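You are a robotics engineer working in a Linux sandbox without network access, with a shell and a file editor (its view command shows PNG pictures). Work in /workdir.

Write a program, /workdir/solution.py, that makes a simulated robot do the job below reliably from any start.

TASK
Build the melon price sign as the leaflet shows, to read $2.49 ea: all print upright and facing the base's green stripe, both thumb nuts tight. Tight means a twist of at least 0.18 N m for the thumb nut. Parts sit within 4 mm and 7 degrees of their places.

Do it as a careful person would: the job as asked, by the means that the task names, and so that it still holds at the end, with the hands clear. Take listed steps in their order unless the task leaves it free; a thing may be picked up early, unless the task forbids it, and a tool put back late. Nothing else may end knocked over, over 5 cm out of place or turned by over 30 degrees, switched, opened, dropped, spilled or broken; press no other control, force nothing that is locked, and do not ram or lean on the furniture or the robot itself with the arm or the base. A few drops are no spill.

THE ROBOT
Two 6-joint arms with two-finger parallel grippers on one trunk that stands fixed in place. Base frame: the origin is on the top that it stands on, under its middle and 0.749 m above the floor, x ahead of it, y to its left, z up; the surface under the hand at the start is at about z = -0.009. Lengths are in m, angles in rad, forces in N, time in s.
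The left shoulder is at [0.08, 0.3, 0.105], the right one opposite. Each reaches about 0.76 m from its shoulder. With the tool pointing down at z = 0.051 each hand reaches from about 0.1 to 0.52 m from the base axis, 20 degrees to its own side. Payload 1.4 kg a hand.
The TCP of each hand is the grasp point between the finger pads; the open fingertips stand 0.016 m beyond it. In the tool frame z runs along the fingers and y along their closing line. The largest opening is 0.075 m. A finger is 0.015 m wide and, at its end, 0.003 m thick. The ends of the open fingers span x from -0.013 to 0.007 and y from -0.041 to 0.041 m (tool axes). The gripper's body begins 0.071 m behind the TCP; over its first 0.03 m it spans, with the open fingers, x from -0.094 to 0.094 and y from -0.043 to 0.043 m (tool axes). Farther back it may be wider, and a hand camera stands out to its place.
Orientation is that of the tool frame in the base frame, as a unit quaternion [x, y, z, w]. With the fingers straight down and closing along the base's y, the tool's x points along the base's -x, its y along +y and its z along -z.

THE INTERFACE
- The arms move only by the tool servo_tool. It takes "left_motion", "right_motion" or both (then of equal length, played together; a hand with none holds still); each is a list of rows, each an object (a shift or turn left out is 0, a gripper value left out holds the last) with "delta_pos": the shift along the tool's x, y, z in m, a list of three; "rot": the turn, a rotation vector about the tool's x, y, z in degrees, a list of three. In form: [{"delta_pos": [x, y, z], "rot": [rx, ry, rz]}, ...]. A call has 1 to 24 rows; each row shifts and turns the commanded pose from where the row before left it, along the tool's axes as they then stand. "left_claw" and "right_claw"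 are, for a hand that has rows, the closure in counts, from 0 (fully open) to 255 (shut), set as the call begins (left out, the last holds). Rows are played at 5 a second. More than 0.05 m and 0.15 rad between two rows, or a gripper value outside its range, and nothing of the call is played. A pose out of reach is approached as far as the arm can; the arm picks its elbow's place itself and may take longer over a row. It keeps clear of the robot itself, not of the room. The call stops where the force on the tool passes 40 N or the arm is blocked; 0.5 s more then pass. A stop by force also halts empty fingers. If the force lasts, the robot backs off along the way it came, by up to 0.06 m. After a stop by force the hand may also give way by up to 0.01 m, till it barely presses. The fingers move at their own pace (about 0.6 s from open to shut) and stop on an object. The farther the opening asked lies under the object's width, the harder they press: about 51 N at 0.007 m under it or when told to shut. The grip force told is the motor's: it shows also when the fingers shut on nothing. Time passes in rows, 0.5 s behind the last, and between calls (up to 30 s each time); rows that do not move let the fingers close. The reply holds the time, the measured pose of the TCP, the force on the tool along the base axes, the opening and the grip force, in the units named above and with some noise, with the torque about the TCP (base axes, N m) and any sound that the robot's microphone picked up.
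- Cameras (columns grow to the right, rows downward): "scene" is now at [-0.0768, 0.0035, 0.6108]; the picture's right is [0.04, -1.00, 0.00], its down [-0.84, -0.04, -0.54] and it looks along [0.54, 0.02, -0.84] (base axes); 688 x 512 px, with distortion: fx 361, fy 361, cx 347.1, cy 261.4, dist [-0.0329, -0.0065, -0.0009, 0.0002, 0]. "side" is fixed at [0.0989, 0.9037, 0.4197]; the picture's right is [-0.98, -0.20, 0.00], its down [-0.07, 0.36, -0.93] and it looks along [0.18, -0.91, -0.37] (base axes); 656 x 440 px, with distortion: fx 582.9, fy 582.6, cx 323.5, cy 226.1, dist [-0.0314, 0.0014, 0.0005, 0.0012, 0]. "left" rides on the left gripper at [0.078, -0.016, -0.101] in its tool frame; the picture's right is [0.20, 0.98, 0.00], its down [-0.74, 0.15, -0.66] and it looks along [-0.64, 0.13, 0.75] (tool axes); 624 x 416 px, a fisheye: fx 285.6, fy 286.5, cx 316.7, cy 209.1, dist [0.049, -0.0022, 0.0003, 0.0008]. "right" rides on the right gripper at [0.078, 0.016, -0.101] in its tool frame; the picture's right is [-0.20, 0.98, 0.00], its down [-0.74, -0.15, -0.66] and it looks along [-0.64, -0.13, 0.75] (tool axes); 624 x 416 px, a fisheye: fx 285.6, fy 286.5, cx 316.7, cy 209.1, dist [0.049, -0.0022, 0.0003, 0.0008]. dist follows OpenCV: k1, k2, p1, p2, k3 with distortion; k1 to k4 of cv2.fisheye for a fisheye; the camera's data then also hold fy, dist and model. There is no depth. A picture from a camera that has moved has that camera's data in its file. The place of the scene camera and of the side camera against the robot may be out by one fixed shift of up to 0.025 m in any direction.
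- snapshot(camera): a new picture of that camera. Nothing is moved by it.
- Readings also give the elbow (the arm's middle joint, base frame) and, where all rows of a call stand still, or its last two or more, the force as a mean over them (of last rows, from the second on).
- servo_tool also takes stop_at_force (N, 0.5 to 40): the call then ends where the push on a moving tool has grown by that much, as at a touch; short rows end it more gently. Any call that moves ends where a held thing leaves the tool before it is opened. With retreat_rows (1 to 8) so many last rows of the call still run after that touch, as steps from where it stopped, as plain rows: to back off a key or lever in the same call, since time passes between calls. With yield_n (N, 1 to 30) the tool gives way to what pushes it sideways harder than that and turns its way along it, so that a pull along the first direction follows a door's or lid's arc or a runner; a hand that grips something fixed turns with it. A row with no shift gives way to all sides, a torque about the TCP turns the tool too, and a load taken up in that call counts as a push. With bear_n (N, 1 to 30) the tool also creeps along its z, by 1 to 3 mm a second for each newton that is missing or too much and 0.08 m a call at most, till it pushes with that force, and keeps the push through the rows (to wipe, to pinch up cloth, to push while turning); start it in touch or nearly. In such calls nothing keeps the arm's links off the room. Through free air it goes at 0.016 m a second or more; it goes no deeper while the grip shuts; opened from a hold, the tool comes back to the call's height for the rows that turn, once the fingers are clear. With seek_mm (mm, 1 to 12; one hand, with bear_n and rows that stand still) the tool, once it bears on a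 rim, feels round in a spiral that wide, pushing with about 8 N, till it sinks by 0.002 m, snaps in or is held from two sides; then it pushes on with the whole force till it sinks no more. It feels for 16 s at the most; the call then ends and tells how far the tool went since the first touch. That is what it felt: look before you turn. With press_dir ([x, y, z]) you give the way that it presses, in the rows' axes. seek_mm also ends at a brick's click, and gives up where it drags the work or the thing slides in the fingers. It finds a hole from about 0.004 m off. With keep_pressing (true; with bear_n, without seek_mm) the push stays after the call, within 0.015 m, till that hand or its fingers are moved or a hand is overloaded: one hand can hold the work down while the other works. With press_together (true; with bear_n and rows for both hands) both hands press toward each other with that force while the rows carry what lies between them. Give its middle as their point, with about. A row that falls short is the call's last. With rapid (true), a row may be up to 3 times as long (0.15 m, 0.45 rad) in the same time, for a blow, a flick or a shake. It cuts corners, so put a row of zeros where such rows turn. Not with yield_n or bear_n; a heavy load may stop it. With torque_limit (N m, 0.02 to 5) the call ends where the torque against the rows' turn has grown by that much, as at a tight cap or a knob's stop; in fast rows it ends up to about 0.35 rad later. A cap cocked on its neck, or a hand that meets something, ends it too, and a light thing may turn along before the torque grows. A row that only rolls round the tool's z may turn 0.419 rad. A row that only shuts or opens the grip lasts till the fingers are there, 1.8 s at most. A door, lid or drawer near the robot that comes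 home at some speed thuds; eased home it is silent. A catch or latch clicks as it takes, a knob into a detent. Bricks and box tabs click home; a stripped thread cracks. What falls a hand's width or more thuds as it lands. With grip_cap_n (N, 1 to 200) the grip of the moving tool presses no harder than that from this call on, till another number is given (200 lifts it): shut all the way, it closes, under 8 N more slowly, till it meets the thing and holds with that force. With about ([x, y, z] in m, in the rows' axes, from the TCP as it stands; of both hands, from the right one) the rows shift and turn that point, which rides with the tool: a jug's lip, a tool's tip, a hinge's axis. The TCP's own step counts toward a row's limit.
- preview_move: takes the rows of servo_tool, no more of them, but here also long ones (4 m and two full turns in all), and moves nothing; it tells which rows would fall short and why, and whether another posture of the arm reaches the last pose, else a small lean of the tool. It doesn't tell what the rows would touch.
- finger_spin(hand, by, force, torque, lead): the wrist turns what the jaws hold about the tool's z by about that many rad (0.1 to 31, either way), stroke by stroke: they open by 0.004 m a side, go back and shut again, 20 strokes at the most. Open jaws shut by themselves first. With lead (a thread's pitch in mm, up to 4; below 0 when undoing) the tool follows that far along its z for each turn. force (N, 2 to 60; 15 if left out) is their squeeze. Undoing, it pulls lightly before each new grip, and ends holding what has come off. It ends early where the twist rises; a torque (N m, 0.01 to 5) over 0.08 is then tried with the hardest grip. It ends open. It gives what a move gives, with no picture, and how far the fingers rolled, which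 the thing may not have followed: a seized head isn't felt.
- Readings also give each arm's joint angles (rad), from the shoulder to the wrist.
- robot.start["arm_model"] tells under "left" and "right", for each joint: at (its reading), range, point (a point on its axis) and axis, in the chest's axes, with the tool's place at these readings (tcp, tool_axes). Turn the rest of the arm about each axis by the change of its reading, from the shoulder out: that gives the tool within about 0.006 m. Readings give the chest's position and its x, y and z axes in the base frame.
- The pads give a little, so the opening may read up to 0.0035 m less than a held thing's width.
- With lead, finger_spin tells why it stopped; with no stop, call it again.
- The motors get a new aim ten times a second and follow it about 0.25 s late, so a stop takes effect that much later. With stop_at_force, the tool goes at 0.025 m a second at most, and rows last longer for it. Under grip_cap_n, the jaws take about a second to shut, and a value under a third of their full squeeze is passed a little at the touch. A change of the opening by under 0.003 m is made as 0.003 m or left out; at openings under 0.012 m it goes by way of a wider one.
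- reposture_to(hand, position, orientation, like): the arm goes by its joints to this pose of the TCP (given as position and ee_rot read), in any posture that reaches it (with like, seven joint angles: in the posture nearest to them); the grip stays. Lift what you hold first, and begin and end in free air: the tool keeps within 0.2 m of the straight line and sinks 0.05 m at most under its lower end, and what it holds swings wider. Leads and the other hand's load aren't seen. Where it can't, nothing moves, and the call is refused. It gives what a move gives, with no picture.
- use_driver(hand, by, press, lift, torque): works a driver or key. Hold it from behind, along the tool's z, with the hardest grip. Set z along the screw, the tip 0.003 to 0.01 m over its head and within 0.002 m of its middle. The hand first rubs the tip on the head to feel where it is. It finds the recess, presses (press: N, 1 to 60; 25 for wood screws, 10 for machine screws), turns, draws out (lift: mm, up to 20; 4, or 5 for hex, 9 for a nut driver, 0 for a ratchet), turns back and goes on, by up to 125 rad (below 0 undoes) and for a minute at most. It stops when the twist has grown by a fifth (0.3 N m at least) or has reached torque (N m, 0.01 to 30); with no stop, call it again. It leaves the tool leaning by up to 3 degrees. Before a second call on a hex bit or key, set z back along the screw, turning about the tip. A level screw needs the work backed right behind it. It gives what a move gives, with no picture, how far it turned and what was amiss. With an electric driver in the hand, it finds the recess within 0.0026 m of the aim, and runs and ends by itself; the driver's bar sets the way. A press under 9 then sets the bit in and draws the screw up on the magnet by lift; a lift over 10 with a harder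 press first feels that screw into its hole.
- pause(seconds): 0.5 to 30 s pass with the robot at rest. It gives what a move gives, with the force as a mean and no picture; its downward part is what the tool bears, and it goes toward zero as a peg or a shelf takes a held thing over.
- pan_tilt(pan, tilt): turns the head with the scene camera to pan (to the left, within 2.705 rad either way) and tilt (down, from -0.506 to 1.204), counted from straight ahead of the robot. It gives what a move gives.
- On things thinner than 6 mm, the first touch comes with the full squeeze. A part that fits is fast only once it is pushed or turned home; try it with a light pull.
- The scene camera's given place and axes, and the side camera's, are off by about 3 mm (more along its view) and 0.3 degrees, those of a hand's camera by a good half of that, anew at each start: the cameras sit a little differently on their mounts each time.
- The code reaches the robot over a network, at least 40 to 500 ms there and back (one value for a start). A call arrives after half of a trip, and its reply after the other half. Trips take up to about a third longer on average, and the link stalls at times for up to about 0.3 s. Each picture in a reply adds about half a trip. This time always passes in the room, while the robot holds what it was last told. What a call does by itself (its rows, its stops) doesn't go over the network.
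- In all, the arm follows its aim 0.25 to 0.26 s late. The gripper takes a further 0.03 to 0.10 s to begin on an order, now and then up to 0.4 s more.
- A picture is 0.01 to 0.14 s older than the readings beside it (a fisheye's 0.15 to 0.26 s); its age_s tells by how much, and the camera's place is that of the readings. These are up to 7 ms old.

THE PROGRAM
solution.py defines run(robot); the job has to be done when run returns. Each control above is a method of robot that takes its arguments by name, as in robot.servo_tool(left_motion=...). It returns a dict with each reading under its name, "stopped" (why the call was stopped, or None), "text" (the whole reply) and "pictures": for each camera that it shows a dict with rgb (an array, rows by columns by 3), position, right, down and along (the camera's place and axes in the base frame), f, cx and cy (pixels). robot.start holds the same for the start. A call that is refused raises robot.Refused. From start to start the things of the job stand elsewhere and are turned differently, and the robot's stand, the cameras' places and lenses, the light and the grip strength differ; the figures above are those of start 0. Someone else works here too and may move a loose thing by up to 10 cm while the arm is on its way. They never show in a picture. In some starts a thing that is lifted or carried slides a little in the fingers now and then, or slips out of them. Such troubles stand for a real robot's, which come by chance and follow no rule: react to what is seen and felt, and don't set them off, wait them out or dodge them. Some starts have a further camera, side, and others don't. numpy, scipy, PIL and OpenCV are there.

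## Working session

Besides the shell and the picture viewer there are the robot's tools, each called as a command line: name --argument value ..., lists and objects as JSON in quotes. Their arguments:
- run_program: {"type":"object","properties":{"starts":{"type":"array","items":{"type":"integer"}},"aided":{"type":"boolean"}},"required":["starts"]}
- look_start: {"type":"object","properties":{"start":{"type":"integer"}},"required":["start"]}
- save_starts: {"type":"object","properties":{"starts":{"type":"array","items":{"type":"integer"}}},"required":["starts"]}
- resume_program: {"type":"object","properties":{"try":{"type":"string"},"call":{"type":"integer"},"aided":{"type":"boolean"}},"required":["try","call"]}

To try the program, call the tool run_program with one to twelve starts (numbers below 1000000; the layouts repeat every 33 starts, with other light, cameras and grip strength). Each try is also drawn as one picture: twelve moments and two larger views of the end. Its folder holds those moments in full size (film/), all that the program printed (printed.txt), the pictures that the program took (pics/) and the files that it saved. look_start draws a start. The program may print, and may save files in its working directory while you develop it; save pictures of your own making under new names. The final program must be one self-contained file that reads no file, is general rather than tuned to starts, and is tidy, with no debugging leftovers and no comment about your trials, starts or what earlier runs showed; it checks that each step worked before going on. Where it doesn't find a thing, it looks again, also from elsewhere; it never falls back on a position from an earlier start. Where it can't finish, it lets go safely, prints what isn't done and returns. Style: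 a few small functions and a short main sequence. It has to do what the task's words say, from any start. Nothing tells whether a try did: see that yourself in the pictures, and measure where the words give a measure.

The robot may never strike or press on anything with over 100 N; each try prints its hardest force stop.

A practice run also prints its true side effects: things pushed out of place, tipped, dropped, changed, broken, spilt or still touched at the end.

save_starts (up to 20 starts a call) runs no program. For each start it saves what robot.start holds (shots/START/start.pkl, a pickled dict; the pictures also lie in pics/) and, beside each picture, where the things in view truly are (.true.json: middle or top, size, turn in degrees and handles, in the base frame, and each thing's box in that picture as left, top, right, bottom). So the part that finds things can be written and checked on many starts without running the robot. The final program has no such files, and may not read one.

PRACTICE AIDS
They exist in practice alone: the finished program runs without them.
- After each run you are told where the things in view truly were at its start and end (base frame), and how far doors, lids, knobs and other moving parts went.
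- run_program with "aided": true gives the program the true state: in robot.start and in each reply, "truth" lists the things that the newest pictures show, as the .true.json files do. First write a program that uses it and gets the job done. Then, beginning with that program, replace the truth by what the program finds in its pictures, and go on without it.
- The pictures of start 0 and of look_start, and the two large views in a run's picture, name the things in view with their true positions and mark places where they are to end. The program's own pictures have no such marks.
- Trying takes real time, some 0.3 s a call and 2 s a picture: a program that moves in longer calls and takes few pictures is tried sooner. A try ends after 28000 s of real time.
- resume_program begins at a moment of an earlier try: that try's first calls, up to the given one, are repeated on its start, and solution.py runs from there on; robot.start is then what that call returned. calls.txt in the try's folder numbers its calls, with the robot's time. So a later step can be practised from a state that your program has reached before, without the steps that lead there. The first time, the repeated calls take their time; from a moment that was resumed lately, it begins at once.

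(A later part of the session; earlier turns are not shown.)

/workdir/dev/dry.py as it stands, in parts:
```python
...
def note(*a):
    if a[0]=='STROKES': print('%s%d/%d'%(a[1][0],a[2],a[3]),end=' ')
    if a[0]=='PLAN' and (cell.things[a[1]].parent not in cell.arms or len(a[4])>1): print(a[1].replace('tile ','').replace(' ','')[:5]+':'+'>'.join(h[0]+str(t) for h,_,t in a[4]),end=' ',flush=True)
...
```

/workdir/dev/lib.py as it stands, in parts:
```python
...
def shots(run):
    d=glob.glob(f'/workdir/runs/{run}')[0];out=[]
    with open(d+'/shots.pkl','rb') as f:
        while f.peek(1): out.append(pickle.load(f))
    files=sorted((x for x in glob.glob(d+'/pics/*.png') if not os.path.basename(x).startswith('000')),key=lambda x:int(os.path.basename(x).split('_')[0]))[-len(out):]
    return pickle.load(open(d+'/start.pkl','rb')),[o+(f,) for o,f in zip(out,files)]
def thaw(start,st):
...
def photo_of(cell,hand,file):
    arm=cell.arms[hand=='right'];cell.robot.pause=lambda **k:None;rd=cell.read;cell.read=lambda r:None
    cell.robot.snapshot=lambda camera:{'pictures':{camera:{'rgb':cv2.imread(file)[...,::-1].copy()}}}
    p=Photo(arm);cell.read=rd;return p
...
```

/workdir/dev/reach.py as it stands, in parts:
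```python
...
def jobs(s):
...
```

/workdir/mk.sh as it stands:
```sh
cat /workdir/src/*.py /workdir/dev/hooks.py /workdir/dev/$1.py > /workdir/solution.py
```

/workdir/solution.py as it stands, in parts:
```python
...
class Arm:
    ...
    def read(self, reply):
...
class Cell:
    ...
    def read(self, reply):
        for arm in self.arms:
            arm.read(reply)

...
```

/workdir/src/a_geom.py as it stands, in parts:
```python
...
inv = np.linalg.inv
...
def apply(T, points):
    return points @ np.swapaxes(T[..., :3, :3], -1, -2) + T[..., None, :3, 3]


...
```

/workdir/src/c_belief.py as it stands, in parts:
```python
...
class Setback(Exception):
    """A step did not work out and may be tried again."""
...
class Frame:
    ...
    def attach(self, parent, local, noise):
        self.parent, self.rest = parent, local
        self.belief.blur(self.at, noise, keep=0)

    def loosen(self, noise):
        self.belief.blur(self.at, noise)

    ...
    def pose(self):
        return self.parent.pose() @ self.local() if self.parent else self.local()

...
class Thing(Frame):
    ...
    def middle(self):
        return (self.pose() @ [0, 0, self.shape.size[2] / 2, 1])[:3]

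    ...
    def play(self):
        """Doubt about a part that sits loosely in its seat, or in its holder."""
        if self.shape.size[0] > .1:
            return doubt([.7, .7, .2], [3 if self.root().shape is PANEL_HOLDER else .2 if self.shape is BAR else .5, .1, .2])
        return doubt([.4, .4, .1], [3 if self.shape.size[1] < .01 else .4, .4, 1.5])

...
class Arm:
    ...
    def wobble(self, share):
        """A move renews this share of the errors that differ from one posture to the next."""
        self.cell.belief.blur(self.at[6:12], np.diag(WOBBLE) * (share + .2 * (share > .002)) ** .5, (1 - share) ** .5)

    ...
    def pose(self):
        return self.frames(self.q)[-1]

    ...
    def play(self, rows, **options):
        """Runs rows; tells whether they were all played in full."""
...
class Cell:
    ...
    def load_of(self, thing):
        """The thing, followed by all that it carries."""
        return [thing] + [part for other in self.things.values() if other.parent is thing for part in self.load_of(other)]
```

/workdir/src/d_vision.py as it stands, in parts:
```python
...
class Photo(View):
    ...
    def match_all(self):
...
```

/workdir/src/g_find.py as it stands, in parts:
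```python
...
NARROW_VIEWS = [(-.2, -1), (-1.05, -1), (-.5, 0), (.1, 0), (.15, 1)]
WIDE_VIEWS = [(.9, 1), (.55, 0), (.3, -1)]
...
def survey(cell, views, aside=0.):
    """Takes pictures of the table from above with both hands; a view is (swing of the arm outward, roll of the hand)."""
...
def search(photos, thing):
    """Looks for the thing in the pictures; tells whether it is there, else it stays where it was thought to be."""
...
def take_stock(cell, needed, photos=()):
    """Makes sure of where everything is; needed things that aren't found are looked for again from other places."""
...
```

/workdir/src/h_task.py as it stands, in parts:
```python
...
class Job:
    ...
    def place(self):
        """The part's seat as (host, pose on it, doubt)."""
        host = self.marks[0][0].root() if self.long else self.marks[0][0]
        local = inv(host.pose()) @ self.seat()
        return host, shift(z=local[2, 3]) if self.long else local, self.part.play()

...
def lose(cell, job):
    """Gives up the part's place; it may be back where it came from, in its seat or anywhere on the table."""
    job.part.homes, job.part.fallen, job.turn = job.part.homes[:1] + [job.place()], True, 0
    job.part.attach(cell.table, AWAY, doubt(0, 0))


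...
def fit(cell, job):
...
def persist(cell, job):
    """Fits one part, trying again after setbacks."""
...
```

```bash
cd /workdir && ./ed <<'E'
@@ h span
    found, expected = np.sum([(photo.found[job.part]
==
    return photos
==
    job.unseen = max(0, job.unseen + (1 if seen_share(photos, job.part) < .55 else -1))
@@ d sub
def common_spots(photos):
==
def seen_share(photos, thing):
    """The share of the thing's edges that matched pictures have where they should be."""
    return (sum(photo.found[thing] for photo in photos) + 1) / (sum(photo.expected[thing] for photo in photos) + 1)


def common_spots(photos):
@@ h sub
    """Fits one part, trying again after setbacks."""
==
    """Fits one part, trying again after setbacks; tells whether it went without any."""
@@ h sub
            return fit(cell, job)
==
            fit(cell, job)
            return not trouble
@@ h sub
def withdraw(arm):
==
def inspect(cell, jobs):
    """Looks the sign over; returns the jobs whose parts aren't seen in their seats, and looks for these elsewhere."""
    photos = survey(cell, NARROW_VIEWS + WIDE_VIEWS)
    take_stock(cell, [cell.things['base']], photos)
    for photo in photos:
        with photo:
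            photo.match_all()
    note('INSPECT', np.array([100 * seen_share(photos, job.part) for job in jobs]))
    missing = [job for job in jobs if seen_share(photos, job.part) < .45]
    for job in missing:
        lose(cell, job)
        if not search(photos, job.part):
            job.part.attach(*job.place())
    return missing


def build(cell, jobs):
    """Works the list off. After setbacks and at the end it looks the sign over and fits again what has come out."""
    done = []
    while jobs:
        smooth = persist(cell, jobs[0])
        done.append(jobs.pop(0))
        missing = [] if smooth and jobs else inspect(cell, done)
        for job in missing:
            persist(cell, job)
    if missing:
        jobs += inspect(cell, missing)
    if jobs:
        raise Setback('not seen in place at the end')


def withdraw(arm):
@@ h span
        while jobs:
            persist(cell, jobs[0])
            del
==
        print('The sign is built.')
==
        build(cell, jobs)
E
cat dev/dryall.sh dev/dry.py; sed -i '${/^$/d}' src/a_geom.py
```

```text
(python3 dry.py "$1[::2]" > /tmp/dry0.txt 2>&1) & python3 dry.py "$1[1::2]" > /tmp/dry1.txt 2>&1; wait
cat /tmp/dry0.txt /tmp/dry1.txt | grep -o "^[0-9][0-9]* \|!!.*\|.*Error.*" | sed "s/array//g; s/\['fetch', 'plan', 'plan'\]//" | tr '\n' ' ' | sed 's/!!/\n!!/g'
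"""Kinematic dry run: ideal arm, no pictures."""
exec(open("/workdir/dev/lib.py").read())
import traceback
os.chdir('/tmp');exec(open('/workdir/dev/hooks.py').read())
class Sim:
    class Refused(Exception): pass
    def __init__(s,n):
        s.start=load(n);s.start['truth']=truth(n);c=Cell(Fake(n));s.T={a.hand:a.aim for a in c.arms};s.w={h:.075 for h in SIDE};s.t=0;s.calls=0;s.q={a.hand:a.q for a in c.arms}
    def reply(s):
        r=dict(stopped=None,time=s.t,text='');s.calls+=1
        for h in SIDE:
            c=joints_for(h,s.T[h]);q=s.q[h]=np.clip(s.q[h],c-FRICTION*.8,c+FRICTION*.8);k=SIDE[h]
            r.update({h+'_joint angles':[-k*q[0],q[1],0,q[2],q[3],k*q[4]+PI/2,k*q[5]],h+'_position':links(h,q)[-1][:3,3],h+'_grip_width':s.w[h],h+'_wrist_torque':[0.,0,0],h+'_contact_force':[0,0,0]})
        return r
    def pause(s,seconds): s.t+=seconds;return s.reply()
    def servo_tool(s,**k):
        for h in SIDE:
            for r in k.get(h+'_motion',[]):
                assert norm(r['delta_pos'])<=.05 and np.radians(norm(r.get('rot',0)))<=.15,r
                s.T[h]=s.T[h]@twist(np.r_[r['delta_pos'],np.radians(r.get('rot',[0,0,0]))]);s.t+=.2
            if h+'_claw' in k: s.w[h]=.075*(1-k[h+'_claw']/255) or s.width
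        s.t+=.7;return s.reply()
class Blind(View):
    def __init__(s,arm): s.arm,s.cell=arm,arm.cell;s.expected=collections.defaultdict(lambda:50);s.found=s.expected;arm.cell.robot.t+=.8
    def share(s,t): return 1
    def lacks(s,t,k=0): return False
    def colours(s,t,p): return np.zeros(p.shape),np.ones(p.shape[:-1],bool)
def find_front(cell,thing): read_face(cell,thing);thing.unread=()
look=lambda arm,*a,**k:Blind(arm)
_th=close_on
def close_on(arm,part,width): arm.cell.robot.width=width;return _th(arm,part,width)
_sw=swing
def swing(arm,nut,*a,**k): _sw(arm,nut,*a,**k);nut.rest=shift(STUD*MM,0,.154);arm.torque[2]=.5
def find_in_hand(p): pass
def tally(p,t): return [9,9],[9,9]
def push_home(arm,job): steer(arm,job.tool(shift(z=-job.depth)));return True
align_cameras=None
def note(*a):
    if a[0]=='STROKES': print('%s%d/%d'%(a[1][0],a[2],a[3]),end=' ')
    if a[0]=='PLAN' and (cell.things[a[1]].parent not in cell.arms or len(a[4])>1): print(a[1].replace('tile ','').replace(' ','')[:5]+':'+'>'.join(h[0]+str(t) for h,_,t in a[4]),end=' ',flush=True)
for n in eval(sys.argv[1]):
    t=time.time();cell=Cell(Sim(n));cell.read(cell.robot.start);cell.belief.mean+=cell.belief.root()@np.random.default_rng(n+int(os.environ.get('SEED',0))).normal(size=len(cell.belief.mean));from_truth(cell);[a.drive([PARK]) for a in cell.arms];print(n,end=' ')
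    for job in jobs_of(cell.things):
        try:
            if job.part.name in('tile $','origin strip'): x=cell.things['base'] if job.part.shape is TILE else job.part;print('view %.1f'%max([v[0] for a in cell.arms for v in (setattr(x,"unread",(-1,1)) or face_views(a,x))]),end=' ')
            try: fit(cell,job)
            except Setback as e: print('(%s)'%str(e)[:12],end=' ');park_both(cell);fit(cell,job)
        except Setback as e:
            tb=e.__traceback__
            while tb.tb_next: tb=tb.tb_next
            L=tb.tb_frame.f_locals;info=''
            if 'begin' in L: info=[[sorted(set(np.degrees(np.arctan2(L['poses'][np.isfinite(c),2,0],-L['poses'][np.isfinite(c),2,2])).round().astype(int).tolist())) for c in L[k]] for k in('begin','finish')];info=[[x[:1]+x[-1:] for x in y] for y in info]
            if 'path' in L:
                a=L['arm'];g=Room(a).check(np.array([a.q,L['q']]),a.opening,True)[1];info=a.q,L['q'],g.min(1)*1000,g.argmin(1),g.shape[1]
            print('\n   !!',job.part.name,e,info,[f.name for f in traceback.extract_tb(e.__traceback__)[1:]]);b=cell.things['base'];job.part.attach(b,inv(b.pose())@job.seat(),doubt(1,1))
            for a in cell.arms: a.drive([PARK])
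    print('sim %d s, cpu %d s'%(cell.robot.t,time.time()-t))
```

```bash
cd /workdir/dev && sed -i 's/arm.torque\[2\]=.5/arm.torque=.5/' dry.py && bash dryall.sh "list(range(33))"
```

```text
Still running in the background as job /tmp/bash_jobs.1000/e8b0a459bdc6 (pid 12090).
```

```bash
cat /tmp/bash_jobs.1000/e8b0a459bdc6/stdout | cut -c1-300; echo; cat /tmp/dry0.txt /tmp/dry1.txt | grep -o "([a-z][^)]*)" | sort | uniq -c; cat /tmp/dry0.txt /tmp/dry1.txt | grep -o "[a-z0-9$.]*:[^ ]*" | awk -F'[:>]' '{n[$1]++; h[$1]+=NF-2} END{for(k in n) printf "%s %d/%d; ", k, h[k], n[k]}'
```

```text
0  2  4  6  8  10  12  14  16  18  20  22  24  26  28  30  32  1  3  5  7  9  11  13  15  17  19  21  23  25  27  29  31  

      1 (no grasp for)
4 25/43; cross 0/33; post1 50/109; post2 25/43; ea 35/47; 9 50/53; 2. 30/45; namep 27/44; origi 42/50; start 40/49; nut1 5/99; $ 5/35; melon 50/53; nut2 6/39; 
```

```bash
cd /workdir && bash mk.sh m3 && cp -r src /tmp/src028 && python -c "compile(open('solution.py').read(),'s','exec')"
```

```text
(no output)
```

run_program --starts '[133,134,135,136,137,138,139,140,141,142,143,144]'

```text
start 133: the program ran to its end; ended at 4140 s after 2363 calls; force stops 1, the hardest at 40 N; side effects: none; picture: runs/028_start133/film.png
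truly, at the start (base frame, m): sign base middle [0.289, 0.038, 0.009], turned -80.0 degrees; nine tile middle [0.203, 0.394, 0.037], turned -95.0 degrees; dollar tile middle [0.199, 0.34, 0.037], turned -95.0 degrees; each tile middle [0.269, 0.334, 0.069], turned -95.0 degrees; four tile middle [0.264, 0.281, 0.069], turned -95.0 degrees; grooved post middle [0.452, 0.333, 0.085], turned -83.0 degrees; grooved post middle [0.459, 0.273, 0.085], turned -83.0 degrees; origin strip middle [0.427, -0.266, 0.006], turned -94.0 degrees; name panel middle [0.321, -0.28, 0.025], turned -86.0 degrees; cross bar middle [0.483, -0.349, 0.003], turned 92.0 degrees; melon topper middle [0.477, 0.123, 0.034], turned -83.0 degrees; star topper middle [0.467, 0.204, 0.046], turned -83.0 degrees; thumb nut middle [0.192, -0.226, 0.005], turned -101.0 degrees; thumb nut middle [0.416, -0.089, 0.005], turned 27.0 degrees; panel holder middle [0.296, -0.281, 0.004], turned -86.0 degrees; three tile middle [0.26, 0.227, 0.069], turned -95.0 degrees
truly, at the end (base frame, m): sign base middle [0.289, 0.038, 0.009], turned -80.0 degrees; nine tile middle [0.296, -0.003, 0.043], turned -80.0 degrees; dollar tile middle [0.274, 0.119, 0.043], turned -80.0 degrees; two tile middle [0.282, 0.078, 0.043], turned -80.0 degrees; each tile middle [0.303, -0.043, 0.043], turned -80.0 degrees; four tile middle [0.289, 0.037, 0.043], turned -80.0 degrees; grooved post middle [0.309, -0.076, 0.085], turned 99.0 degrees; grooved post middle [0.268, 0.152, 0.085], turned -81.0 degrees; origin strip middle [0.289, 0.038, 0.087], turned -80.0 degrees; name panel middle [0.289, 0.038, 0.12], turned -80.0 degrees; cross bar middle [0.288, 0.038, 0.15], turned -80.0 degrees; melon topper middle [0.381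, 0.52, -0.001], turned 175.0 degrees; star topper middle [0.296, -0.006, 0.181], turned -80.0 degrees; thumb nut middle [0.268, 0.155, 0.164], turned -79.0 degrees; thumb nut middle [0.31, -0.079, 0.164], turned -55.0 degrees; five tile middle [0.269, 0.389, 0.069], turned -95.0 degrees
melon topper: stopped in row 1 (left hand): the force on the tool passed its limit at 40 N (the readings are from after the stop); the commanded pose is now the measured one
melon topper: the melon topper is not where it was
melon topper: the melon topper is not where it was
melon topper: the melon topper is not where it was
melon topper: the melon topper is not where it was
melon topper: the melon topper is not where it was
melon topper: the melon topper is not where it was
melon topper: the melon topper is not where it was
melon topper: the melon topper is not where it was
melon topper: the melon topper is not where it was
Not done (the melon topper is not where it was): melon topper

start 134: the program ran to its end; ended at 2732 s after 1948 calls; force stops 0; side effects: none; picture: runs/028_start134/film.png
truly, at the start (base frame, m): sign base middle [0.339, -0.183, 0.004], turned -81.0 degrees; nine tile middle [0.226, 0.177, 0.032], turned -101.0 degrees; dollar tile middle [0.216, 0.124, 0.032], turned -101.0 degrees; two tile middle [0.195, 0.018, 0.032], turned -101.0 degrees; each tile middle [0.284, 0.11, 0.064], turned -101.0 degrees; four tile middle [0.274, 0.057, 0.064], turned -101.0 degrees; grooved post middle [0.435, 0.137, 0.08], turned -70.0 degrees; grooved post middle [0.456, 0.081, 0.08], turned -70.0 degrees; origin strip middle [0.174, -0.426, 0.001], turned -113.0 degrees; name panel middle [0.373, -0.544, 0.019], turned -81.0 degrees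; cross bar middle [0.486, -0.55, -0.002], turned -72.0 degrees; melon topper middle [0.509, -0.061, 0.029], turned -70.0 degrees; star topper middle [0.48, 0.016, 0.04], turned -70.0 degrees; thumb nut middle [0.449, -0.266, -0.001], turned -50.0 degrees; thumb nut middle [0.175, -0.169, -0.001], turned 71.0 degrees; five tile middle [0.295, 0.163, 0.064], turned -101.0 degrees
truly, at the end (base frame, m): sign base middle [0.339, -0.183, 0.004], turned -81.0 degrees; nine tile middle [0.345, -0.224, 0.038], turned -82.0 degrees; dollar tile middle [0.326, -0.103, 0.038], turned -81.0 degrees; two tile middle [0.333, -0.142, 0.038], turned -81.0 degrees; each tile middle [0.351, -0.265, 0.038], turned -82.0 degrees; four tile middle [0.339, -0.183, 0.038], turned -81.0 degrees; grooved post middle [0.321, -0.069, 0.08], turned -82.0 degrees; grooved post middle [0.356, -0.298, 0.08], turned 98.0 degrees; origin strip middle [0.339, -0.183, 0.082], turned -81.0 degrees; name panel middle [0.339, -0.183, 0.114], turned -81.0 degrees; cross bar middle [0.339, -0.182, 0.144], turned 99.0 degrees; melon topper middle [0.332, -0.138, 0.163], turned -81.0 degrees; star topper middle [0.346, -0.226, 0.175], turned -80.0 degrees; thumb nut middle [0.357, -0.301, 0.158], turned -157.0 degrees; thumb nut middle [0.32, -0.066, 0.158], turned 114.0 degrees; five tile middle [0.295, 0.163, 0.064], turned -101.0 degrees
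melon topper: the melon topper sticks
The sign is built.

start 135: the program ran to its end; ended at 2893 s after 2164 calls; force stops 0; side effects: none; picture: runs/028_start135/film.png
truly, at the start (base frame, m): sign base middle [0.276, -0.22, 0.004], turned 91.0 degrees; nine tile middle [0.227, 0.191, 0.032], turned -120.0 degrees; dollar tile middle [0.2, 0.144, 0.032], turned -120.0 degrees; two tile middle [0.146, 0.051, 0.032], turned -120.0 degrees; each tile middle [0.261, 0.109, 0.064], turned -120.0 degrees; four tile middle [0.234, 0.063, 0.064], turned -120.0 degrees; grooved post middle [0.446, 0.143, 0.08], turned -89.0 degrees; grooved post middle [0.447, 0.083, 0.08], turned -89.0 degrees; origin strip middle [0.267, -0.547, 0.009], turned -78.0 degrees; name panel middle [0.315, -0.536, 0.019], turned -78.0 degrees; cross bar middle [0.454, -0.468, -0.002], turned -100.0 degrees; melon topper middle [0.45, -0.069, 0.029], turned -89.0 degrees; star topper middle [0.448, 0.013, 0.04], turned -89.0 degrees; thumb nut middle [0.152, -0.308, -0.001], turned -6.0 degrees; thumb nut middle [0.413, -0.283, -0.001], turned -146.0 degrees; five tile middle [0.288, 0.156, 0.064], turned -120.0 degrees
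truly, at the end (base frame, m): sign base middle [0.276, -0.22, 0.004], turned 91.0 degrees; nine tile middle [0.275, -0.179, 0.038], turned 91.0 degrees; dollar tile middle [0.275, -0.301, 0.038], turned 91.0 degrees; two tile middle [0.277, -0.261, 0.038], turned 91.0 degrees; each tile middle [0.274, -0.138, 0.038], turned 91.0 degrees; four tile middle [0.276, -0.22, 0.038], turned 91.0 degrees; grooved post middle [0.274, -0.104, 0.08], turned -90.0 degrees; grooved post middle [0.278, -0.336, 0.08], turned 90.0 degrees; origin strip middle [0.276, -0.219, 0.082], turned 91.0 degrees; name panel middle [0.276, -0.22, 0.114], turned 91.0 degrees; cross bar middle [0.275, -0.221, 0.145], turned 91.0 degrees; melon topper middle [0.274, -0.266, 0.164], turned 91.0 degrees; star topper middle [0.274, -0.176, 0.175], turned 91.0 degrees; thumb nut middle [0.274, -0.101, 0.158], turned 115.0 degrees; thumb nut middle [0.278, -0.339, 0.158], turned -137.0 degrees; five tile middle [0.288, 0.156, 0.064], turned -120.0 degrees
The sign is built.

start 136: the program ran to its end; ended at 2939 s after 2230 calls; force stops 0; side effects: none; picture: runs/028_start136/film.png
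truly, at the start (base frame, m): sign base middle [0.192, -0.231, 0.004], turned 98.0 degrees; nine tile middle [0.171, 0.14, 0.032], turned -71.0 degrees; dollar tile middle [0.189, 0.089, 0.032], turned -71.0 degrees; two tile middle [0.225, -0.013, 0.032], turned -71.0 degrees; each tile middle [0.255, 0.112, 0.064], turned -71.0 degrees; four tile middle [0.273, 0.061, 0.064], turned -71.0 degrees; grooved post middle [0.393, 0.127, 0.08], turned -92.0 degrees; grooved post middle [0.391, 0.067, 0.08], turned -92.0 degrees; origin strip middle [0.137, -0.466, 0.001], turned 97.0 degrees; name panel middle [0.349, -0.516, 0.019], turned -86.0 degrees; cross bar middle [0.458, -0.521, -0.002], turned 116.0 degrees; melon topper middle [0.384, -0.085, 0.029], turned -92.0 degrees; star topper middle [0.388, -0.003, 0.04], turned -92.0 degrees; thumb nut middle [0.513, 0.12, -0.001], turned 76.0 degrees; thumb nut middle [0.292, -0.376, -0.001], turned -11.0 degrees; five tile middle [0.237, 0.163, 0.064], turned -71.0 degrees
truly, at the end (base frame, m): sign base middle [0.192, -0.231, 0.004], turned 98.0 degrees; nine tile middle [0.186, -0.19, 0.038], turned 99.0 degrees; dollar tile middle [0.203, -0.312, 0.038], turned 98.0 degrees; two tile middle [0.198, -0.272, 0.038], turned 99.0 degrees; each tile middle [0.18, -0.15, 0.038], turned 98.0 degrees; four tile middle [0.192, -0.231, 0.038], turned 98.0 degrees; grooved post middle [0.175, -0.116, 0.08], turned -83.0 degrees; grooved post middle [0.209, -0.346, 0.08], turned 98.0 degrees; origin strip middle [0.192, -0.231, 0.082], turned 98.0 degrees; name panel middle [0.192, -0.231, 0.114], turned 98.0 degrees; cross bar middle [0.191, -0.231, 0.145], turned -82.0 degrees; melon topper middle [0.196, -0.276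, 0.164], turned 98.0 degrees; star topper middle [0.185, -0.187, 0.175], turned 98.0 degrees; thumb nut middle [0.175, -0.114, 0.158], turned 33.0 degrees; thumb nut middle [0.209, -0.349, 0.158], turned -128.0 degrees; five tile middle [0.237, 0.163, 0.064], turned -71.0 degrees
The sign is built.

start 137: the program ran to its end; ended at 2599 s after 1826 calls; force stops 0; side effects: none; picture: runs/028_start137/film.png
truly, at the start (base frame, m): sign base middle [0.137, 0.021, 0.012], turned -93.0 degrees; nine tile middle [0.199, 0.401, 0.04], turned -100.0 degrees; dollar tile middle [0.19, 0.348, 0.04], turned -100.0 degrees; two tile middle [0.172, 0.241, 0.04], turned -100.0 degrees; each tile middle [0.259, 0.336, 0.072], turned -100.0 degrees; four tile middle [0.25, 0.283, 0.072], turned -100.0 degrees; grooved post middle [0.381, 0.257, 0.088], turned -87.0 degrees; grooved post middle [0.384, 0.197, 0.088], turned -87.0 degrees; origin strip middle [0.272, -0.203, 0.017], turned -72.0 degrees; name panel middle [0.319, -0.188, 0.027], turned -72.0 degrees; cross bar middle [0.407, -0.244, 0.006], turned -88.0 degrees; melon topper middle [0.391, 0.046, 0.037], turned -87.0 degrees; star topper middle [0.388, 0.128, 0.048], turned -87.0 degrees; thumb nut middle [0.289, 0.082, 0.007], turned -76.0 degrees; thumb nut middle [0.285, -0.383, 0.007], turned 121.0 degrees; three tile middle [0.241, 0.23, 0.072], turned -100.0 degrees
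truly, at the end (base frame, m): sign base middle [0.137, 0.021, 0.012], turned -93.0 degrees; nine tile middle [0.135, -0.019, 0.046], turned -94.0 degrees; dollar tile middle [0.142, 0.103, 0.046], turned -94.0 degrees; two tile middle [0.14, 0.062, 0.046], turned -94.0 degrees; each tile middle [0.132, -0.061, 0.046], turned -93.0 degrees; four tile middle [0.137, 0.021, 0.046], turned -93.0 degrees; grooved post middle [0.13, -0.094, 0.088], turned 85.0 degrees; grooved post middle [0.144, 0.137, 0.088], turned -95.0 degrees; origin strip middle [0.137, 0.021, 0.09], turned -93.0 degrees; name panel middle [0.137, 0.021, 0.122], turned -93.0 degrees; cross bar middle [0.138, 0.022, 0.153], turned -93.0 degrees; melon topper middle [0.14, 0.067, 0.172], turned -93.0 degrees; star topper middle [0.136, -0.023, 0.183], turned -94.0 degrees; thumb nut middle [0.13, -0.097, 0.166], turned 138.0 degrees; thumb nut middle [0.144, 0.14, 0.166], turned -115.0 degrees; five tile middle [0.268, 0.389, 0.072], turned -100.0 degrees
The sign is built.

start 138: the program ran to its end; ended at 2770 s after 2141 calls; force stops 0; side effects: none; picture: runs/028_start138/film.png
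truly, at the start (base frame, m): sign base middle [0.257, -0.052, 0.003], turned 93.0 degrees; nine tile middle [0.162, 0.329, 0.031], turned -88.0 degrees; dollar tile middle [0.163, 0.276, 0.031], turned -88.0 degrees; two tile middle [0.166, 0.168, 0.031], turned -88.0 degrees; each tile middle [0.233, 0.277, 0.063], turned -88.0 degrees; four tile middle [0.235, 0.223, 0.063], turned -88.0 degrees; grooved post middle [0.418, 0.285, 0.079], turned -96.0 degrees; grooved post middle [0.412, 0.226, 0.079], turned -96.0 degrees; origin strip middle [0.166, -0.395, 0.008], turned -88.0 degrees; name panel middle [0.216, -0.394, 0.019], turned -88.0 degrees; cross bar middle [0.341, -0.417, -0.003], turned 86.0 degrees; melon topper middle [0.397, 0.074, 0.028], turned -96.0 degrees; star topper middle [0.405, 0.156, 0.04], turned -96.0 degrees; thumb nut middle [0.427, -0.116, -0.001], turned 128.0 degrees; thumb nut middle [0.114, -0.147, -0.001], turned -100.0 degrees; post holder middle [0.408, 0.184, 0.003], turned -96.0 degrees
truly, at the end (base frame, m): sign base middle [0.257, -0.052, 0.003], turned 93.0 degrees; nine tile middle [0.254, -0.011, 0.037], turned 93.0 degrees; dollar tile middle [0.261, -0.134, 0.037], turned 93.0 degrees; two tile middle [0.259, -0.093, 0.037], turned 93.0 degrees; each tile middle [0.252, 0.03, 0.037], turned 93.0 degrees; four tile middle [0.257, -0.052, 0.037], turned 93.0 degrees; grooved post middle [0.263, -0.167, 0.079], turned 93.0 degrees; grooved post middle [0.25, 0.063, 0.079], turned -87.0 degrees; origin strip middle [0.257, -0.052, 0.081], turned 93.0 degrees; name panel middle [0.257, -0.052, 0.114], turned 93.0 degrees; cross bar middle [0.256, -0.053, 0.144], turned -87.0 degrees; melon topper middle [0.258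, -0.098, 0.163], turned 93.0 degrees; star topper middle [0.253, -0.008, 0.175], turned 93.0 degrees; thumb nut middle [0.25, 0.066, 0.158], turned -115.0 degrees; thumb nut middle [0.263, -0.17, 0.158], turned -84.0 degrees; five tile middle [0.232, 0.331, 0.063], turned -88.0 degrees
nut 2: stopped in row 7 (left hand): the held thing left the tool; the commanded pose is now the measured one
The sign is built.

start 139: the program ran to its end; ended at 3162 s after 2236 calls; force stops 0; side effects: none; picture: runs/028_start139/film.png
truly, at the start (base frame, m): sign base middle [0.348, 0.0, 0.005], turned -178.0 degrees; nine tile middle [0.259, 0.346, 0.033], turned -70.0 degrees; dollar tile middle [0.278, 0.295, 0.033], turned -70.0 degrees; two tile middle [0.315, 0.193, 0.033], turned -70.0 degrees; each tile middle [0.343, 0.319, 0.065], turned -70.0 degrees; four tile middle [0.362, 0.268, 0.065], turned -70.0 degrees; grooved post middle [0.508, 0.362, 0.081], turned -105.0 degrees; grooved post middle [0.493, 0.304, 0.081], turned -105.0 degrees; origin strip middle [0.367, -0.218, 0.002], turned 74.0 degrees; name panel middle [0.281, -0.278, 0.021], turned -97.0 degrees; cross bar middle [0.441, -0.317, -0.001], turned 95.0 degrees; melon topper middle [0.455, 0.157, 0.03], turned -105.0 degrees; star topper middle [0.475, 0.236, 0.042], turned -105.0 degrees; thumb nut middle [0.361, 0.111, 0.001], turned -156.0 degrees; thumb nut middle [0.115, -0.173, 0.001], turned -136.0 degrees; three tile middle [0.38, 0.217, 0.065], turned -70.0 degrees
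truly, at the end (base frame, m): sign base middle [0.348, 0.0, 0.005], turned -178.0 degrees; nine tile middle [0.307, -0.001, 0.039], turned -178.0 degrees; dollar tile middle [0.43, 0.003, 0.039], turned -178.0 degrees; two tile middle [0.389, 0.002, 0.039], turned -178.0 degrees; each tile middle [0.266, -0.003, 0.039], turned -178.0 degrees; four tile middle [0.348, 0.0, 0.039], turned -178.0 degrees; grooved post middle [0.464, 0.004, 0.081], turned -178.0 degrees; grooved post middle [0.232, -0.004, 0.081], turned 1.0 degrees; origin strip middle [0.348, 0.0, 0.083], turned -178.0 degrees; name panel middle [0.347, 0.0, 0.116], turned -178.0 degrees; cross bar middle [0.349, -0.001, 0.146], turned -178.0 degrees; melon topper middle [0.395, 0.0, 0.165], turned -178.0 degrees; star topper middle [0.304, 0.0, 0.177], turned -178.0 degrees; thumb nut middle [0.229, -0.004, 0.16], turned -175.0 degrees; thumb nut middle [0.467, 0.004, 0.16], turned -37.0 degrees; five tile middle [0.325, 0.37, 0.065], turned -70.0 degrees
nut 1: the nut 1 does not go in
The sign is built.

start 140: the program ran to its end; ended at 2808 s after 2014 calls; force stops 0; side effects: none; picture: runs/028_start140/film.png
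truly, at the start (base frame, m): sign base middle [0.257, -0.149, 0.004], turned -87.0 degrees; nine tile middle [0.222, 0.219, 0.032], turned -91.0 degrees; dollar tile middle [0.221, 0.165, 0.032], turned -91.0 degrees; two tile middle [0.219, 0.057, 0.032], turned -91.0 degrees; each tile middle [0.291, 0.164, 0.064], turned -91.0 degrees; four tile middle [0.29, 0.11, 0.064], turned -91.0 degrees; grooved post middle [0.384, 0.15, 0.08], turned -89.0 degrees; grooved post middle [0.385, 0.09, 0.08], turned -89.0 degrees; origin strip middle [0.23, -0.484, 0.009], turned -127.0 degrees; name panel middle [0.27, -0.514, 0.02], turned -127.0 degrees; cross bar middle [0.406, -0.38, -0.002], turned -87.0 degrees; melon topper middle [0.388, -0.062, 0.029], turned -89.0 degrees; star topper middle [0.386, 0.02, 0.041], turned -89.0 degrees; thumb nut middle [0.375, -0.147, 0.0], turned 75.0 degrees; thumb nut middle [0.118, -0.124, 0.0], turned -83.0 degrees; five tile middle [0.292, 0.218, 0.064], turned -91.0 degrees
truly, at the end (base frame, m): sign base middle [0.257, -0.149, 0.004], turned -87.0 degrees; nine tile middle [0.259, -0.19, 0.038], turned -88.0 degrees; dollar tile middle [0.254, -0.067, 0.038], turned -87.0 degrees; two tile middle [0.255, -0.107, 0.038], turned -87.0 degrees; each tile middle [0.261, -0.23, 0.038], turned -87.0 degrees; four tile middle [0.257, -0.148, 0.038], turned -87.0 degrees; grooved post middle [0.263, -0.264, 0.08], turned 93.0 degrees; grooved post middle [0.251, -0.033, 0.08], turned -87.0 degrees; origin strip middle [0.257, -0.149, 0.082], turned -87.0 degrees; name panel middle [0.257, -0.148, 0.115], turned -87.0 degrees; cross bar middle [0.257, -0.148, 0.145], turned 93.0 degrees; melon topper middle [0.255, -0.103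, 0.164], turned -87.0 degrees; star topper middle [0.26, -0.193, 0.176], turned -86.0 degrees; thumb nut middle [0.263, -0.267, 0.159], turned -19.0 degrees; thumb nut middle [0.251, -0.03, 0.159], turned -57.0 degrees; five tile middle [0.292, 0.218, 0.064], turned -91.0 degrees
star topper: the left arm is held back
The sign is built.

start 141: the program ran to its end; ended at 3148 s after 2344 calls; force stops 0; side effects: none; picture: runs/028_start141/film.png
truly, at the start (base frame, m): sign base middle [0.206, -0.204, 0.003], turned -87.0 degrees; nine tile middle [0.17, 0.151, 0.031], turned -66.0 degrees; dollar tile middle [0.192, 0.102, 0.031], turned -66.0 degrees; two tile middle [0.235, 0.003, 0.031], turned -66.0 degrees; each tile middle [0.256, 0.13, 0.063], turned -66.0 degrees; four tile middle [0.278, 0.081, 0.063], turned -66.0 degrees; grooved post middle [0.41, 0.073, 0.079], turned -86.0 degrees; grooved post middle [0.414, 0.013, 0.079], turned -86.0 degrees; origin strip middle [0.075, -0.568, 0.0], turned -79.0 degrees; name panel middle [0.301, -0.529, 0.018], turned -89.0 degrees; cross bar middle [0.522, -0.565, -0.003], turned 21.0 degrees; melon topper middle [0.424, -0.138, 0.028], turned -86.0 degrees; star topper middle [0.419, -0.057, 0.039], turned -86.0 degrees; thumb nut middle [0.399, -0.357, -0.002], turned 2.0 degrees; thumb nut middle [0.328, -0.219, -0.002], turned 86.0 degrees; five tile middle [0.234, 0.18, 0.063], turned -66.0 degrees
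truly, at the end (base frame, m): sign base middle [0.206, -0.204, 0.003], turned -87.0 degrees; nine tile middle [0.208, -0.245, 0.037], turned -87.0 degrees; dollar tile middle [0.202, -0.122, 0.037], turned -87.0 degrees; two tile middle [0.204, -0.164, 0.037], turned -87.0 degrees; each tile middle [0.212, -0.286, 0.037], turned -87.0 degrees; four tile middle [0.206, -0.204, 0.037], turned -88.0 degrees; grooved post middle [0.2, -0.089, 0.079], turned -87.0 degrees; grooved post middle [0.211, -0.32, 0.079], turned 93.0 degrees; origin strip middle [0.205, -0.204, 0.081], turned -87.0 degrees; name panel middle [0.205, -0.204, 0.113], turned -87.0 degrees; cross bar middle [0.205, -0.204, 0.144], turned 93.0 degrees; melon topper middle [0.202, -0.159, 0.163], turned -86.0 degrees; star topper middle [0.21, -0.249, 0.174], turned -87.0 degrees; thumb nut middle [0.199, -0.086, 0.157], turned 47.0 degrees; thumb nut middle [0.21, -0.323, 0.157], turned -29.0 degrees; five tile middle [0.234, 0.18, 0.063], turned -66.0 degrees
nut 2: stopped in row 7 (right hand): the held thing left the tool; the commanded pose is now the measured one
star topper: the star topper sticks
star topper: the star topper sticks
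star topper: the star topper does not go in
The sign is built.

start 142: the program ran to its end; ended at 2379 s after 1892 calls; force stops 0; side effects: none; picture: runs/028_start142/film.png
truly, at the start (base frame, m): sign base middle [0.249, 0.109, 0.011], turned 67.0 degrees; nine tile middle [0.207, 0.471, 0.039], turned -76.0 degrees; dollar tile middle [0.22, 0.419, 0.039], turned -76.0 degrees; two tile middle [0.245, 0.314, 0.039], turned -76.0 degrees; each tile middle [0.288, 0.435, 0.071], turned -76.0 degrees; four tile middle [0.301, 0.383, 0.071], turned -76.0 degrees; grooved post middle [0.419, 0.418, 0.087], turned -88.0 degrees; grooved post middle [0.421, 0.358, 0.087], turned -88.0 degrees; origin strip middle [0.217, -0.058, 0.008], turned -1.0 degrees; name panel middle [0.295, -0.192, 0.027], turned -74.0 degrees; cross bar middle [0.418, -0.046, 0.005], turned -79.0 degrees; melon topper middle [0.426, 0.206, 0.036], turned -88.0 degrees; star topper middle [0.423, 0.288, 0.048], turned -88.0 degrees; thumb nut middle [0.562, -0.069, 0.007], turned -105.0 degrees; thumb nut middle [0.439, 0.132, 0.007], turned -59.0 degrees; five tile middle [0.275, 0.488, 0.071], turned -76.0 degrees
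truly, at the end (base frame, m): sign base middle [0.249, 0.109, 0.011], turned 67.0 degrees; nine tile middle [0.265, 0.147, 0.045], turned 67.0 degrees; dollar tile middle [0.217, 0.034, 0.045], turned 67.0 degrees; two tile middle [0.233, 0.071, 0.045], turned 67.0 degrees; each tile middle [0.281, 0.184, 0.045], turned 67.0 degrees; four tile middle [0.249, 0.109, 0.045], turned 67.0 degrees; grooved post middle [0.205, 0.002, 0.087], turned 66.0 degrees; grooved post middle [0.296, 0.215, 0.087], turned -114.0 degrees; origin strip middle [0.251, 0.109, 0.089], turned 67.0 degrees; name panel middle [0.251, 0.108, 0.122], turned 67.0 degrees; cross bar middle [0.252, 0.109, 0.152], turned -113.0 degrees; melon topper middle [0.235, 0.067, 0.171], turned 67.0 degrees; star topper middle [0.271, 0.15, 0.183], turned 67.0 degrees; thumb nut middle [0.299, 0.217, 0.166], turned -149.0 degrees; thumb nut middle [0.205, -0.001, 0.166], turned -110.0 degrees; three tile middle [0.313, 0.33, 0.071], turned -76.0 degrees
The sign is built.

start 143: the program ran to its end; ended at 3141 s after 2278 calls; force stops 0; side effects: none; picture: runs/028_start143/film.png
truly, at the start (base frame, m): sign base middle [0.303, -0.214, 0.006], turned 8.0 degrees; nine tile middle [0.236, 0.186, 0.034], turned -129.0 degrees; dollar tile middle [0.201, 0.145, 0.034], turned -129.0 degrees; two tile middle [0.133, 0.061, 0.034], turned -129.0 degrees; each tile middle [0.256, 0.1, 0.066], turned -129.0 degrees; four tile middle [0.221, 0.059, 0.066], turned -129.0 degrees; grooved post middle [0.487, 0.108, 0.082], turned -92.0 degrees; grooved post middle [0.486, 0.048, 0.082], turned -92.0 degrees; origin strip middle [0.174, -0.415, 0.003], turned -94.0 degrees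; name panel middle [0.337, -0.424, 0.022], turned -54.0 degrees; cross bar middle [0.5, -0.586, 0.0], turned 107.0 degrees; melon topper middle [0.481, -0.104, 0.031], turned -92.0 degrees; star topper middle [0.484, -0.022, 0.043], turned -92.0 degrees; thumb nut middle [0.088, -0.472, 0.002], turned 95.0 degrees; thumb nut middle [0.466, -0.322, 0.002], turned 162.0 degrees; five tile middle [0.29, 0.142, 0.066], turned -129.0 degrees
truly, at the end (base frame, m): sign base middle [0.303, -0.214, 0.006], turned 8.0 degrees; nine tile middle [0.344, -0.208, 0.04], turned 8.0 degrees; dollar tile middle [0.222, -0.224, 0.04], turned 8.0 degrees; two tile middle [0.263, -0.22, 0.04], turned 8.0 degrees; each tile middle [0.385, -0.202, 0.04], turned 9.0 degrees; four tile middle [0.303, -0.214, 0.04], turned 8.0 degrees; grooved post middle [0.418, -0.198, 0.082], turned -173.0 degrees; grooved post middle [0.189, -0.231, 0.082], turned 8.0 degrees; origin strip middle [0.304, -0.214, 0.084], turned 8.0 degrees; name panel middle [0.304, -0.214, 0.117], turned 8.0 degrees; cross bar middle [0.303, -0.214, 0.147], turned -171.0 degrees; melon topper middle [0.259, -0.223, 0.166], turned 9.0 degrees; star topper middle [0.348, -0.207, 0.178], turned 9.0 degrees; thumb nut middle [0.186, -0.231, 0.161], turned -99.0 degrees; thumb nut middle [0.421, -0.197, 0.161], turned 175.0 degrees; five tile middle [0.29, 0.142, 0.066], turned -129.0 degrees
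post 2: the left arm is held back
post 2: the left arm is held back
The sign is built.

start 144: the program ran to its end; ended at 3742 s after 2650 calls; force stops 0; side effects: none; picture: runs/028_start144/film.png
truly, at the start (base frame, m): sign base middle [0.291, -0.228, 0.008], turned 97.0 degrees; nine tile middle [0.134, 0.13, 0.036], turned -81.0 degrees; dollar tile middle [0.143, 0.077, 0.036], turned -81.0 degrees; two tile middle [0.161, -0.029, 0.036], turned -81.0 degrees; each tile middle [0.212, 0.089, 0.068], turned -81.0 degrees; four tile middle [0.221, 0.035, 0.068], turned -81.0 degrees; grooved post middle [0.351, 0.207, 0.084], turned -77.0 degrees; grooved post middle [0.364, 0.148, 0.084], turned -77.0 degrees; origin strip middle [0.156, -0.477, 0.005], turned -127.0 degrees; name panel middle [0.336, -0.538, 0.024], turned -91.0 degrees; cross bar middle [0.421, -0.517, 0.002], turned 83.0 degrees; melon topper middle [0.398, 0.0, 0.033], turned -77.0 degrees; star topper middle [0.38, 0.08, 0.045], turned -77.0 degrees; thumb nut middle [0.166, -0.319, 0.004], turned 46.0 degrees; thumb nut middle [0.161, -0.25, 0.004], turned 97.0 degrees; leaflet middle [0.625, -0.283, 0.129], turned -100.0 degrees
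truly, at the end (base frame, m): sign base middle [0.291, -0.228, 0.008], turned 97.0 degrees; nine tile middle [0.286, -0.187, 0.042], turned 97.0 degrees; dollar tile middle [0.3, -0.31, 0.042], turned 97.0 degrees; two tile middle [0.295, -0.269, 0.042], turned 97.0 degrees; each tile middle [0.282, -0.147, 0.042], turned 97.0 degrees; four tile middle [0.291, -0.229, 0.042], turned 97.0 degrees; grooved post middle [0.277, -0.113, 0.084], turned -85.0 degrees; grooved post middle [0.304, -0.343, 0.084], turned 96.0 degrees; origin strip middle [0.291, -0.228, 0.086], turned 97.0 degrees; name panel middle [0.29, -0.229, 0.119], turned 97.0 degrees; cross bar middle [0.291, -0.229, 0.149], turned -83.0 degrees; melon topper middle [0.295, -0.275, 0.168], turned 97.0 degrees; star topper middle [0.288, -0.184, 0.179], turned 97.0 degrees; thumb nut middle [0.277, -0.11, 0.162], turned -7.0 degrees; thumb nut middle [0.304, -0.346, 0.162], turned 123.0 degrees; five tile middle [0.203, 0.142, 0.068], turned -81.0 degrees
nut 1: the nut 1 is not between the fingers
nut 1: the nut 1 is not between the fingers
nut 1: the nut 1 is not between the fingers
nut 1: the nut 1 is not between the fingers
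nut 1: the nut 1 is not between the fingers
nut 1: the nut 1 is not between the fingers
nut 1: the nut 1 is not between the fingers
The sign is built.
```

```bash
cd /workdir/dev && cat > ln.py <<'E'
from lib import *
np.set_printoptions(precision=1)
for run in [os.path.basename(r) for a in sys.argv[1:] for r in sorted(glob.glob('/workdir/runs/'+a))]:
    start,S=shots(run);marks=[];n=0
    for l in open(f'/workdir/runs/{run}/log.txt'):
        w=l.split()
        if w[1:2]==['pic']: n=int(w[2])
        if w[1:2]==['SITS']: marks.append(n)
    out=[]
    for n in marks[9:]:
        cell=thaw(start,S[n][1]);b=inv(cell.things['base'].pose());out.append((b@cell.things['cross bar'].pose())[1,3]*1000)
    cell=thaw(start,S[-1][1])
    for t in cell.load_of(cell.things['base'])[1:]: t.loosen(3*t.play())
    for h,st,tr,f in S[-14:]:
        for a,d in zip(cell.arms,st['arms']): a.__dict__.update(d);a.wobble(1)
        photo_of(cell,h,f).match_all()
    b=inv(cell.things['base'].pose())
    print(run,np.array(out),*[(apply(b,cell.things[k].middle())[0,:2]*1000-[x,0]) for k,x in (('cross bar',0),('melon topper',-45),('star topper',45))])
E
python ln.py "028*"; cd ..; grep -h INSPECT runs/028*/log.txt | sed 's/\.[0-9]*//g;s/  */ /g'
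```

```text
028_start133 [-0.8 -0.6 -0.6 -1.1] [-0.7 -1.3] [-10.3 215.1] [-0.5 -1.5]
028_start134 [ 0.6  1.1  0.9  1.2 -0.4] [-0.9  1.8] [-0.7  1.1] [-1.  1.]
028_start135 [-0.1 -1.   0.1  0.8  1.8] [-0.6  1.4] [-1.1  3. ] [-0.9  1.8]
028_start136 [-0.1 -1.   0.6 -0.6  1. ] [-0.2  1.2] [-0.2  2.3] [-0.7  0.9]
028_start137 [1.1 0.4 1.7 0.7 0.8] [-1.2  0.8] [-0.   0.3] [-0.7  1.6]
028_start138 [-1.5 -1.2  0.5  1.5  1. ] [-0.4  0.8] [-0.9  0.4] [-0.3  1.4]
028_start139 [-1.2  0.3  0.9  1.3  1. ] [-0.9  1.2] [-1.2  1.1] [-1.  -0.8]
028_start140 [ 0.2 -0.9 -0.4  0.5  0. ] [-0.6  0.4] [-0.3 -0.3] [-0.5  0.5]
028_start141 [-0.5 -0.2 -0.1 -0.5 -0.2] [-0.7 -1.4] [-1.  -2.1] [-2.3  1.3]
028_start142 [ 0.4  0.1 -0.5  0.5 -2.3] [ 0.5 -2.3] [ 0.4 -3.4] [ 0.7 -3.6]
028_start143 [-0.5 -0.5  0.4  0.6  0.3] [-0.6  0.2] [-0.4 -1.6] [-0.3  0.5]
028_start144 [-0.6 -0.5 -1.   0.5 -0.1] [-0.5  0.2] [-0.8  1. ] [-0.3 -1.7]
2732 INSPECT [80 89 83 70 84 92 88 89 77 69 96 96 93 83]
2893 INSPECT [ 76 91 87 87 78 77 85 89 100 79 88 94 53 92]
2939 INSPECT [95 92 92 94 95 89 86 91 80 85 91 89 90 89]
2599 INSPECT [89 93 87 85 94 92 86 93 96 68 97 95 83 91 ]
2377 INSPECT [ 80 98 100 93 92 85 89 93 98 80 93 97]
2770 INSPECT [80 84 90 94 98 82 89 92 95 69 93 96 89 79]
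2351 INSPECT [95 97 97 96 82 78 87 82 98 81 92]
3162 INSPECT [97 98 98 98 85 79 91 79 99 71 91 97 94 87]
2603 INSPECT [88 73 85 93 90 85 79 90 86 83 93 91 90]
2808 INSPECT [91 84 86 69 88 88 82 88 81 77 93 92 89 80]
2333 INSPECT [79 89 82 92 85 82 86 73 92 86 91 94 ]
3148 INSPECT [72 85 80 90 75 84 85 82 96 78 92 92 75 88]
2379 INSPECT [78 81 83 80 88 84 86 87 88 79 97 97 81 94]
1298 INSPECT [ 97 100 98 94 96 90 93]
3141 INSPECT [98 98 99 97 96 92 91 92 97 81 95 96 91 97]
2821 INSPECT [94 84 84 94 91 86 84 94 92 83 91]
3742 INSPECT [95 84 84 89 75 82 91 89 90 75 92 96 88 74]
```

```bash
cd /workdir && W=150 ./lk 028_start133 "PLAN melon" "xxx" "ntopper" | grep -v "choose [bptlc]" | head -40
```

```text
2920 PLAN melon topper call 1787 [('left', [0.0, 0.028], -30)] 0.82
482l 483l 484l 485l 2952 STOP stopped in row 1 (left hand): the force on the tool passed its limit at 40 N (the readings are from after the stop); the
2952 stopped in row 1 (left hand): the force on the tool passed its limit at 40 N (the readings are from after the stop); the commanded pose is now th
2954 SETBACK stopped in row 1 (left hand): the force on the tool passed its limit at 40 N (the readings are from after the stop); the commanded pose i
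2962 PLAN melon topper call 1810 [('left', [0.0, 0.028], -30)] 0.86
2962 heard: thud
486l 0/13 2969 SETBACK the melon topper is not where it was
3261 PLAN melon topper call 1966 [('left', [0.0, 0.028], -30)] 0.81
3273 moved base [68.2 149.9 27.7 145.1] [-3.1 -6.2 0. -0. 0. -3.5]
535l 7/34 3273 SETBACK the melon topper is not where it was
3367 PLAN melon topper call 2022 [('left', [0.0, 0.028], -40)] 0.88
552l 4/35 3398 SETBACK the melon topper is not where it was
3490 PLAN melon topper call 2078 [('left', [0.0, 0.028], -45)] 0.90
569l 6/35 3522 SETBACK the melon topper is not where it was
3615 PLAN melon topper call 2134 [('left', [0.0, 0.028], -53)] 0.83
3645 moved base [38. 135.9 29.8 135.2] [-1.8 -4.4 0. -0. 0. -2.7]
586l 7/31 3645 SETBACK the melon topper is not where it was
3739 PLAN melon topper call 2190 [('left', [0.0, 0.028], -53)] 0.79
603l 6/39 3768 SETBACK the melon topper is not where it was
3862 PLAN melon topper call 2246 [('left', [0.0, 0.028], -53)] 0.81
620l 8/33 3891 SETBACK the melon topper is not where it was
3984 PLAN melon topper call 2302 [('left', [0.0, 0.028], -53)] 0.81
637l 13/35 4013 SETBACK the melon topper is not where it was
4106 PLAN melon topper call 2358 [('left', [0.0, 0.028], -53)] 0.81
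654l 8/32 4135 SETBACK the melon topper is not where it was
```

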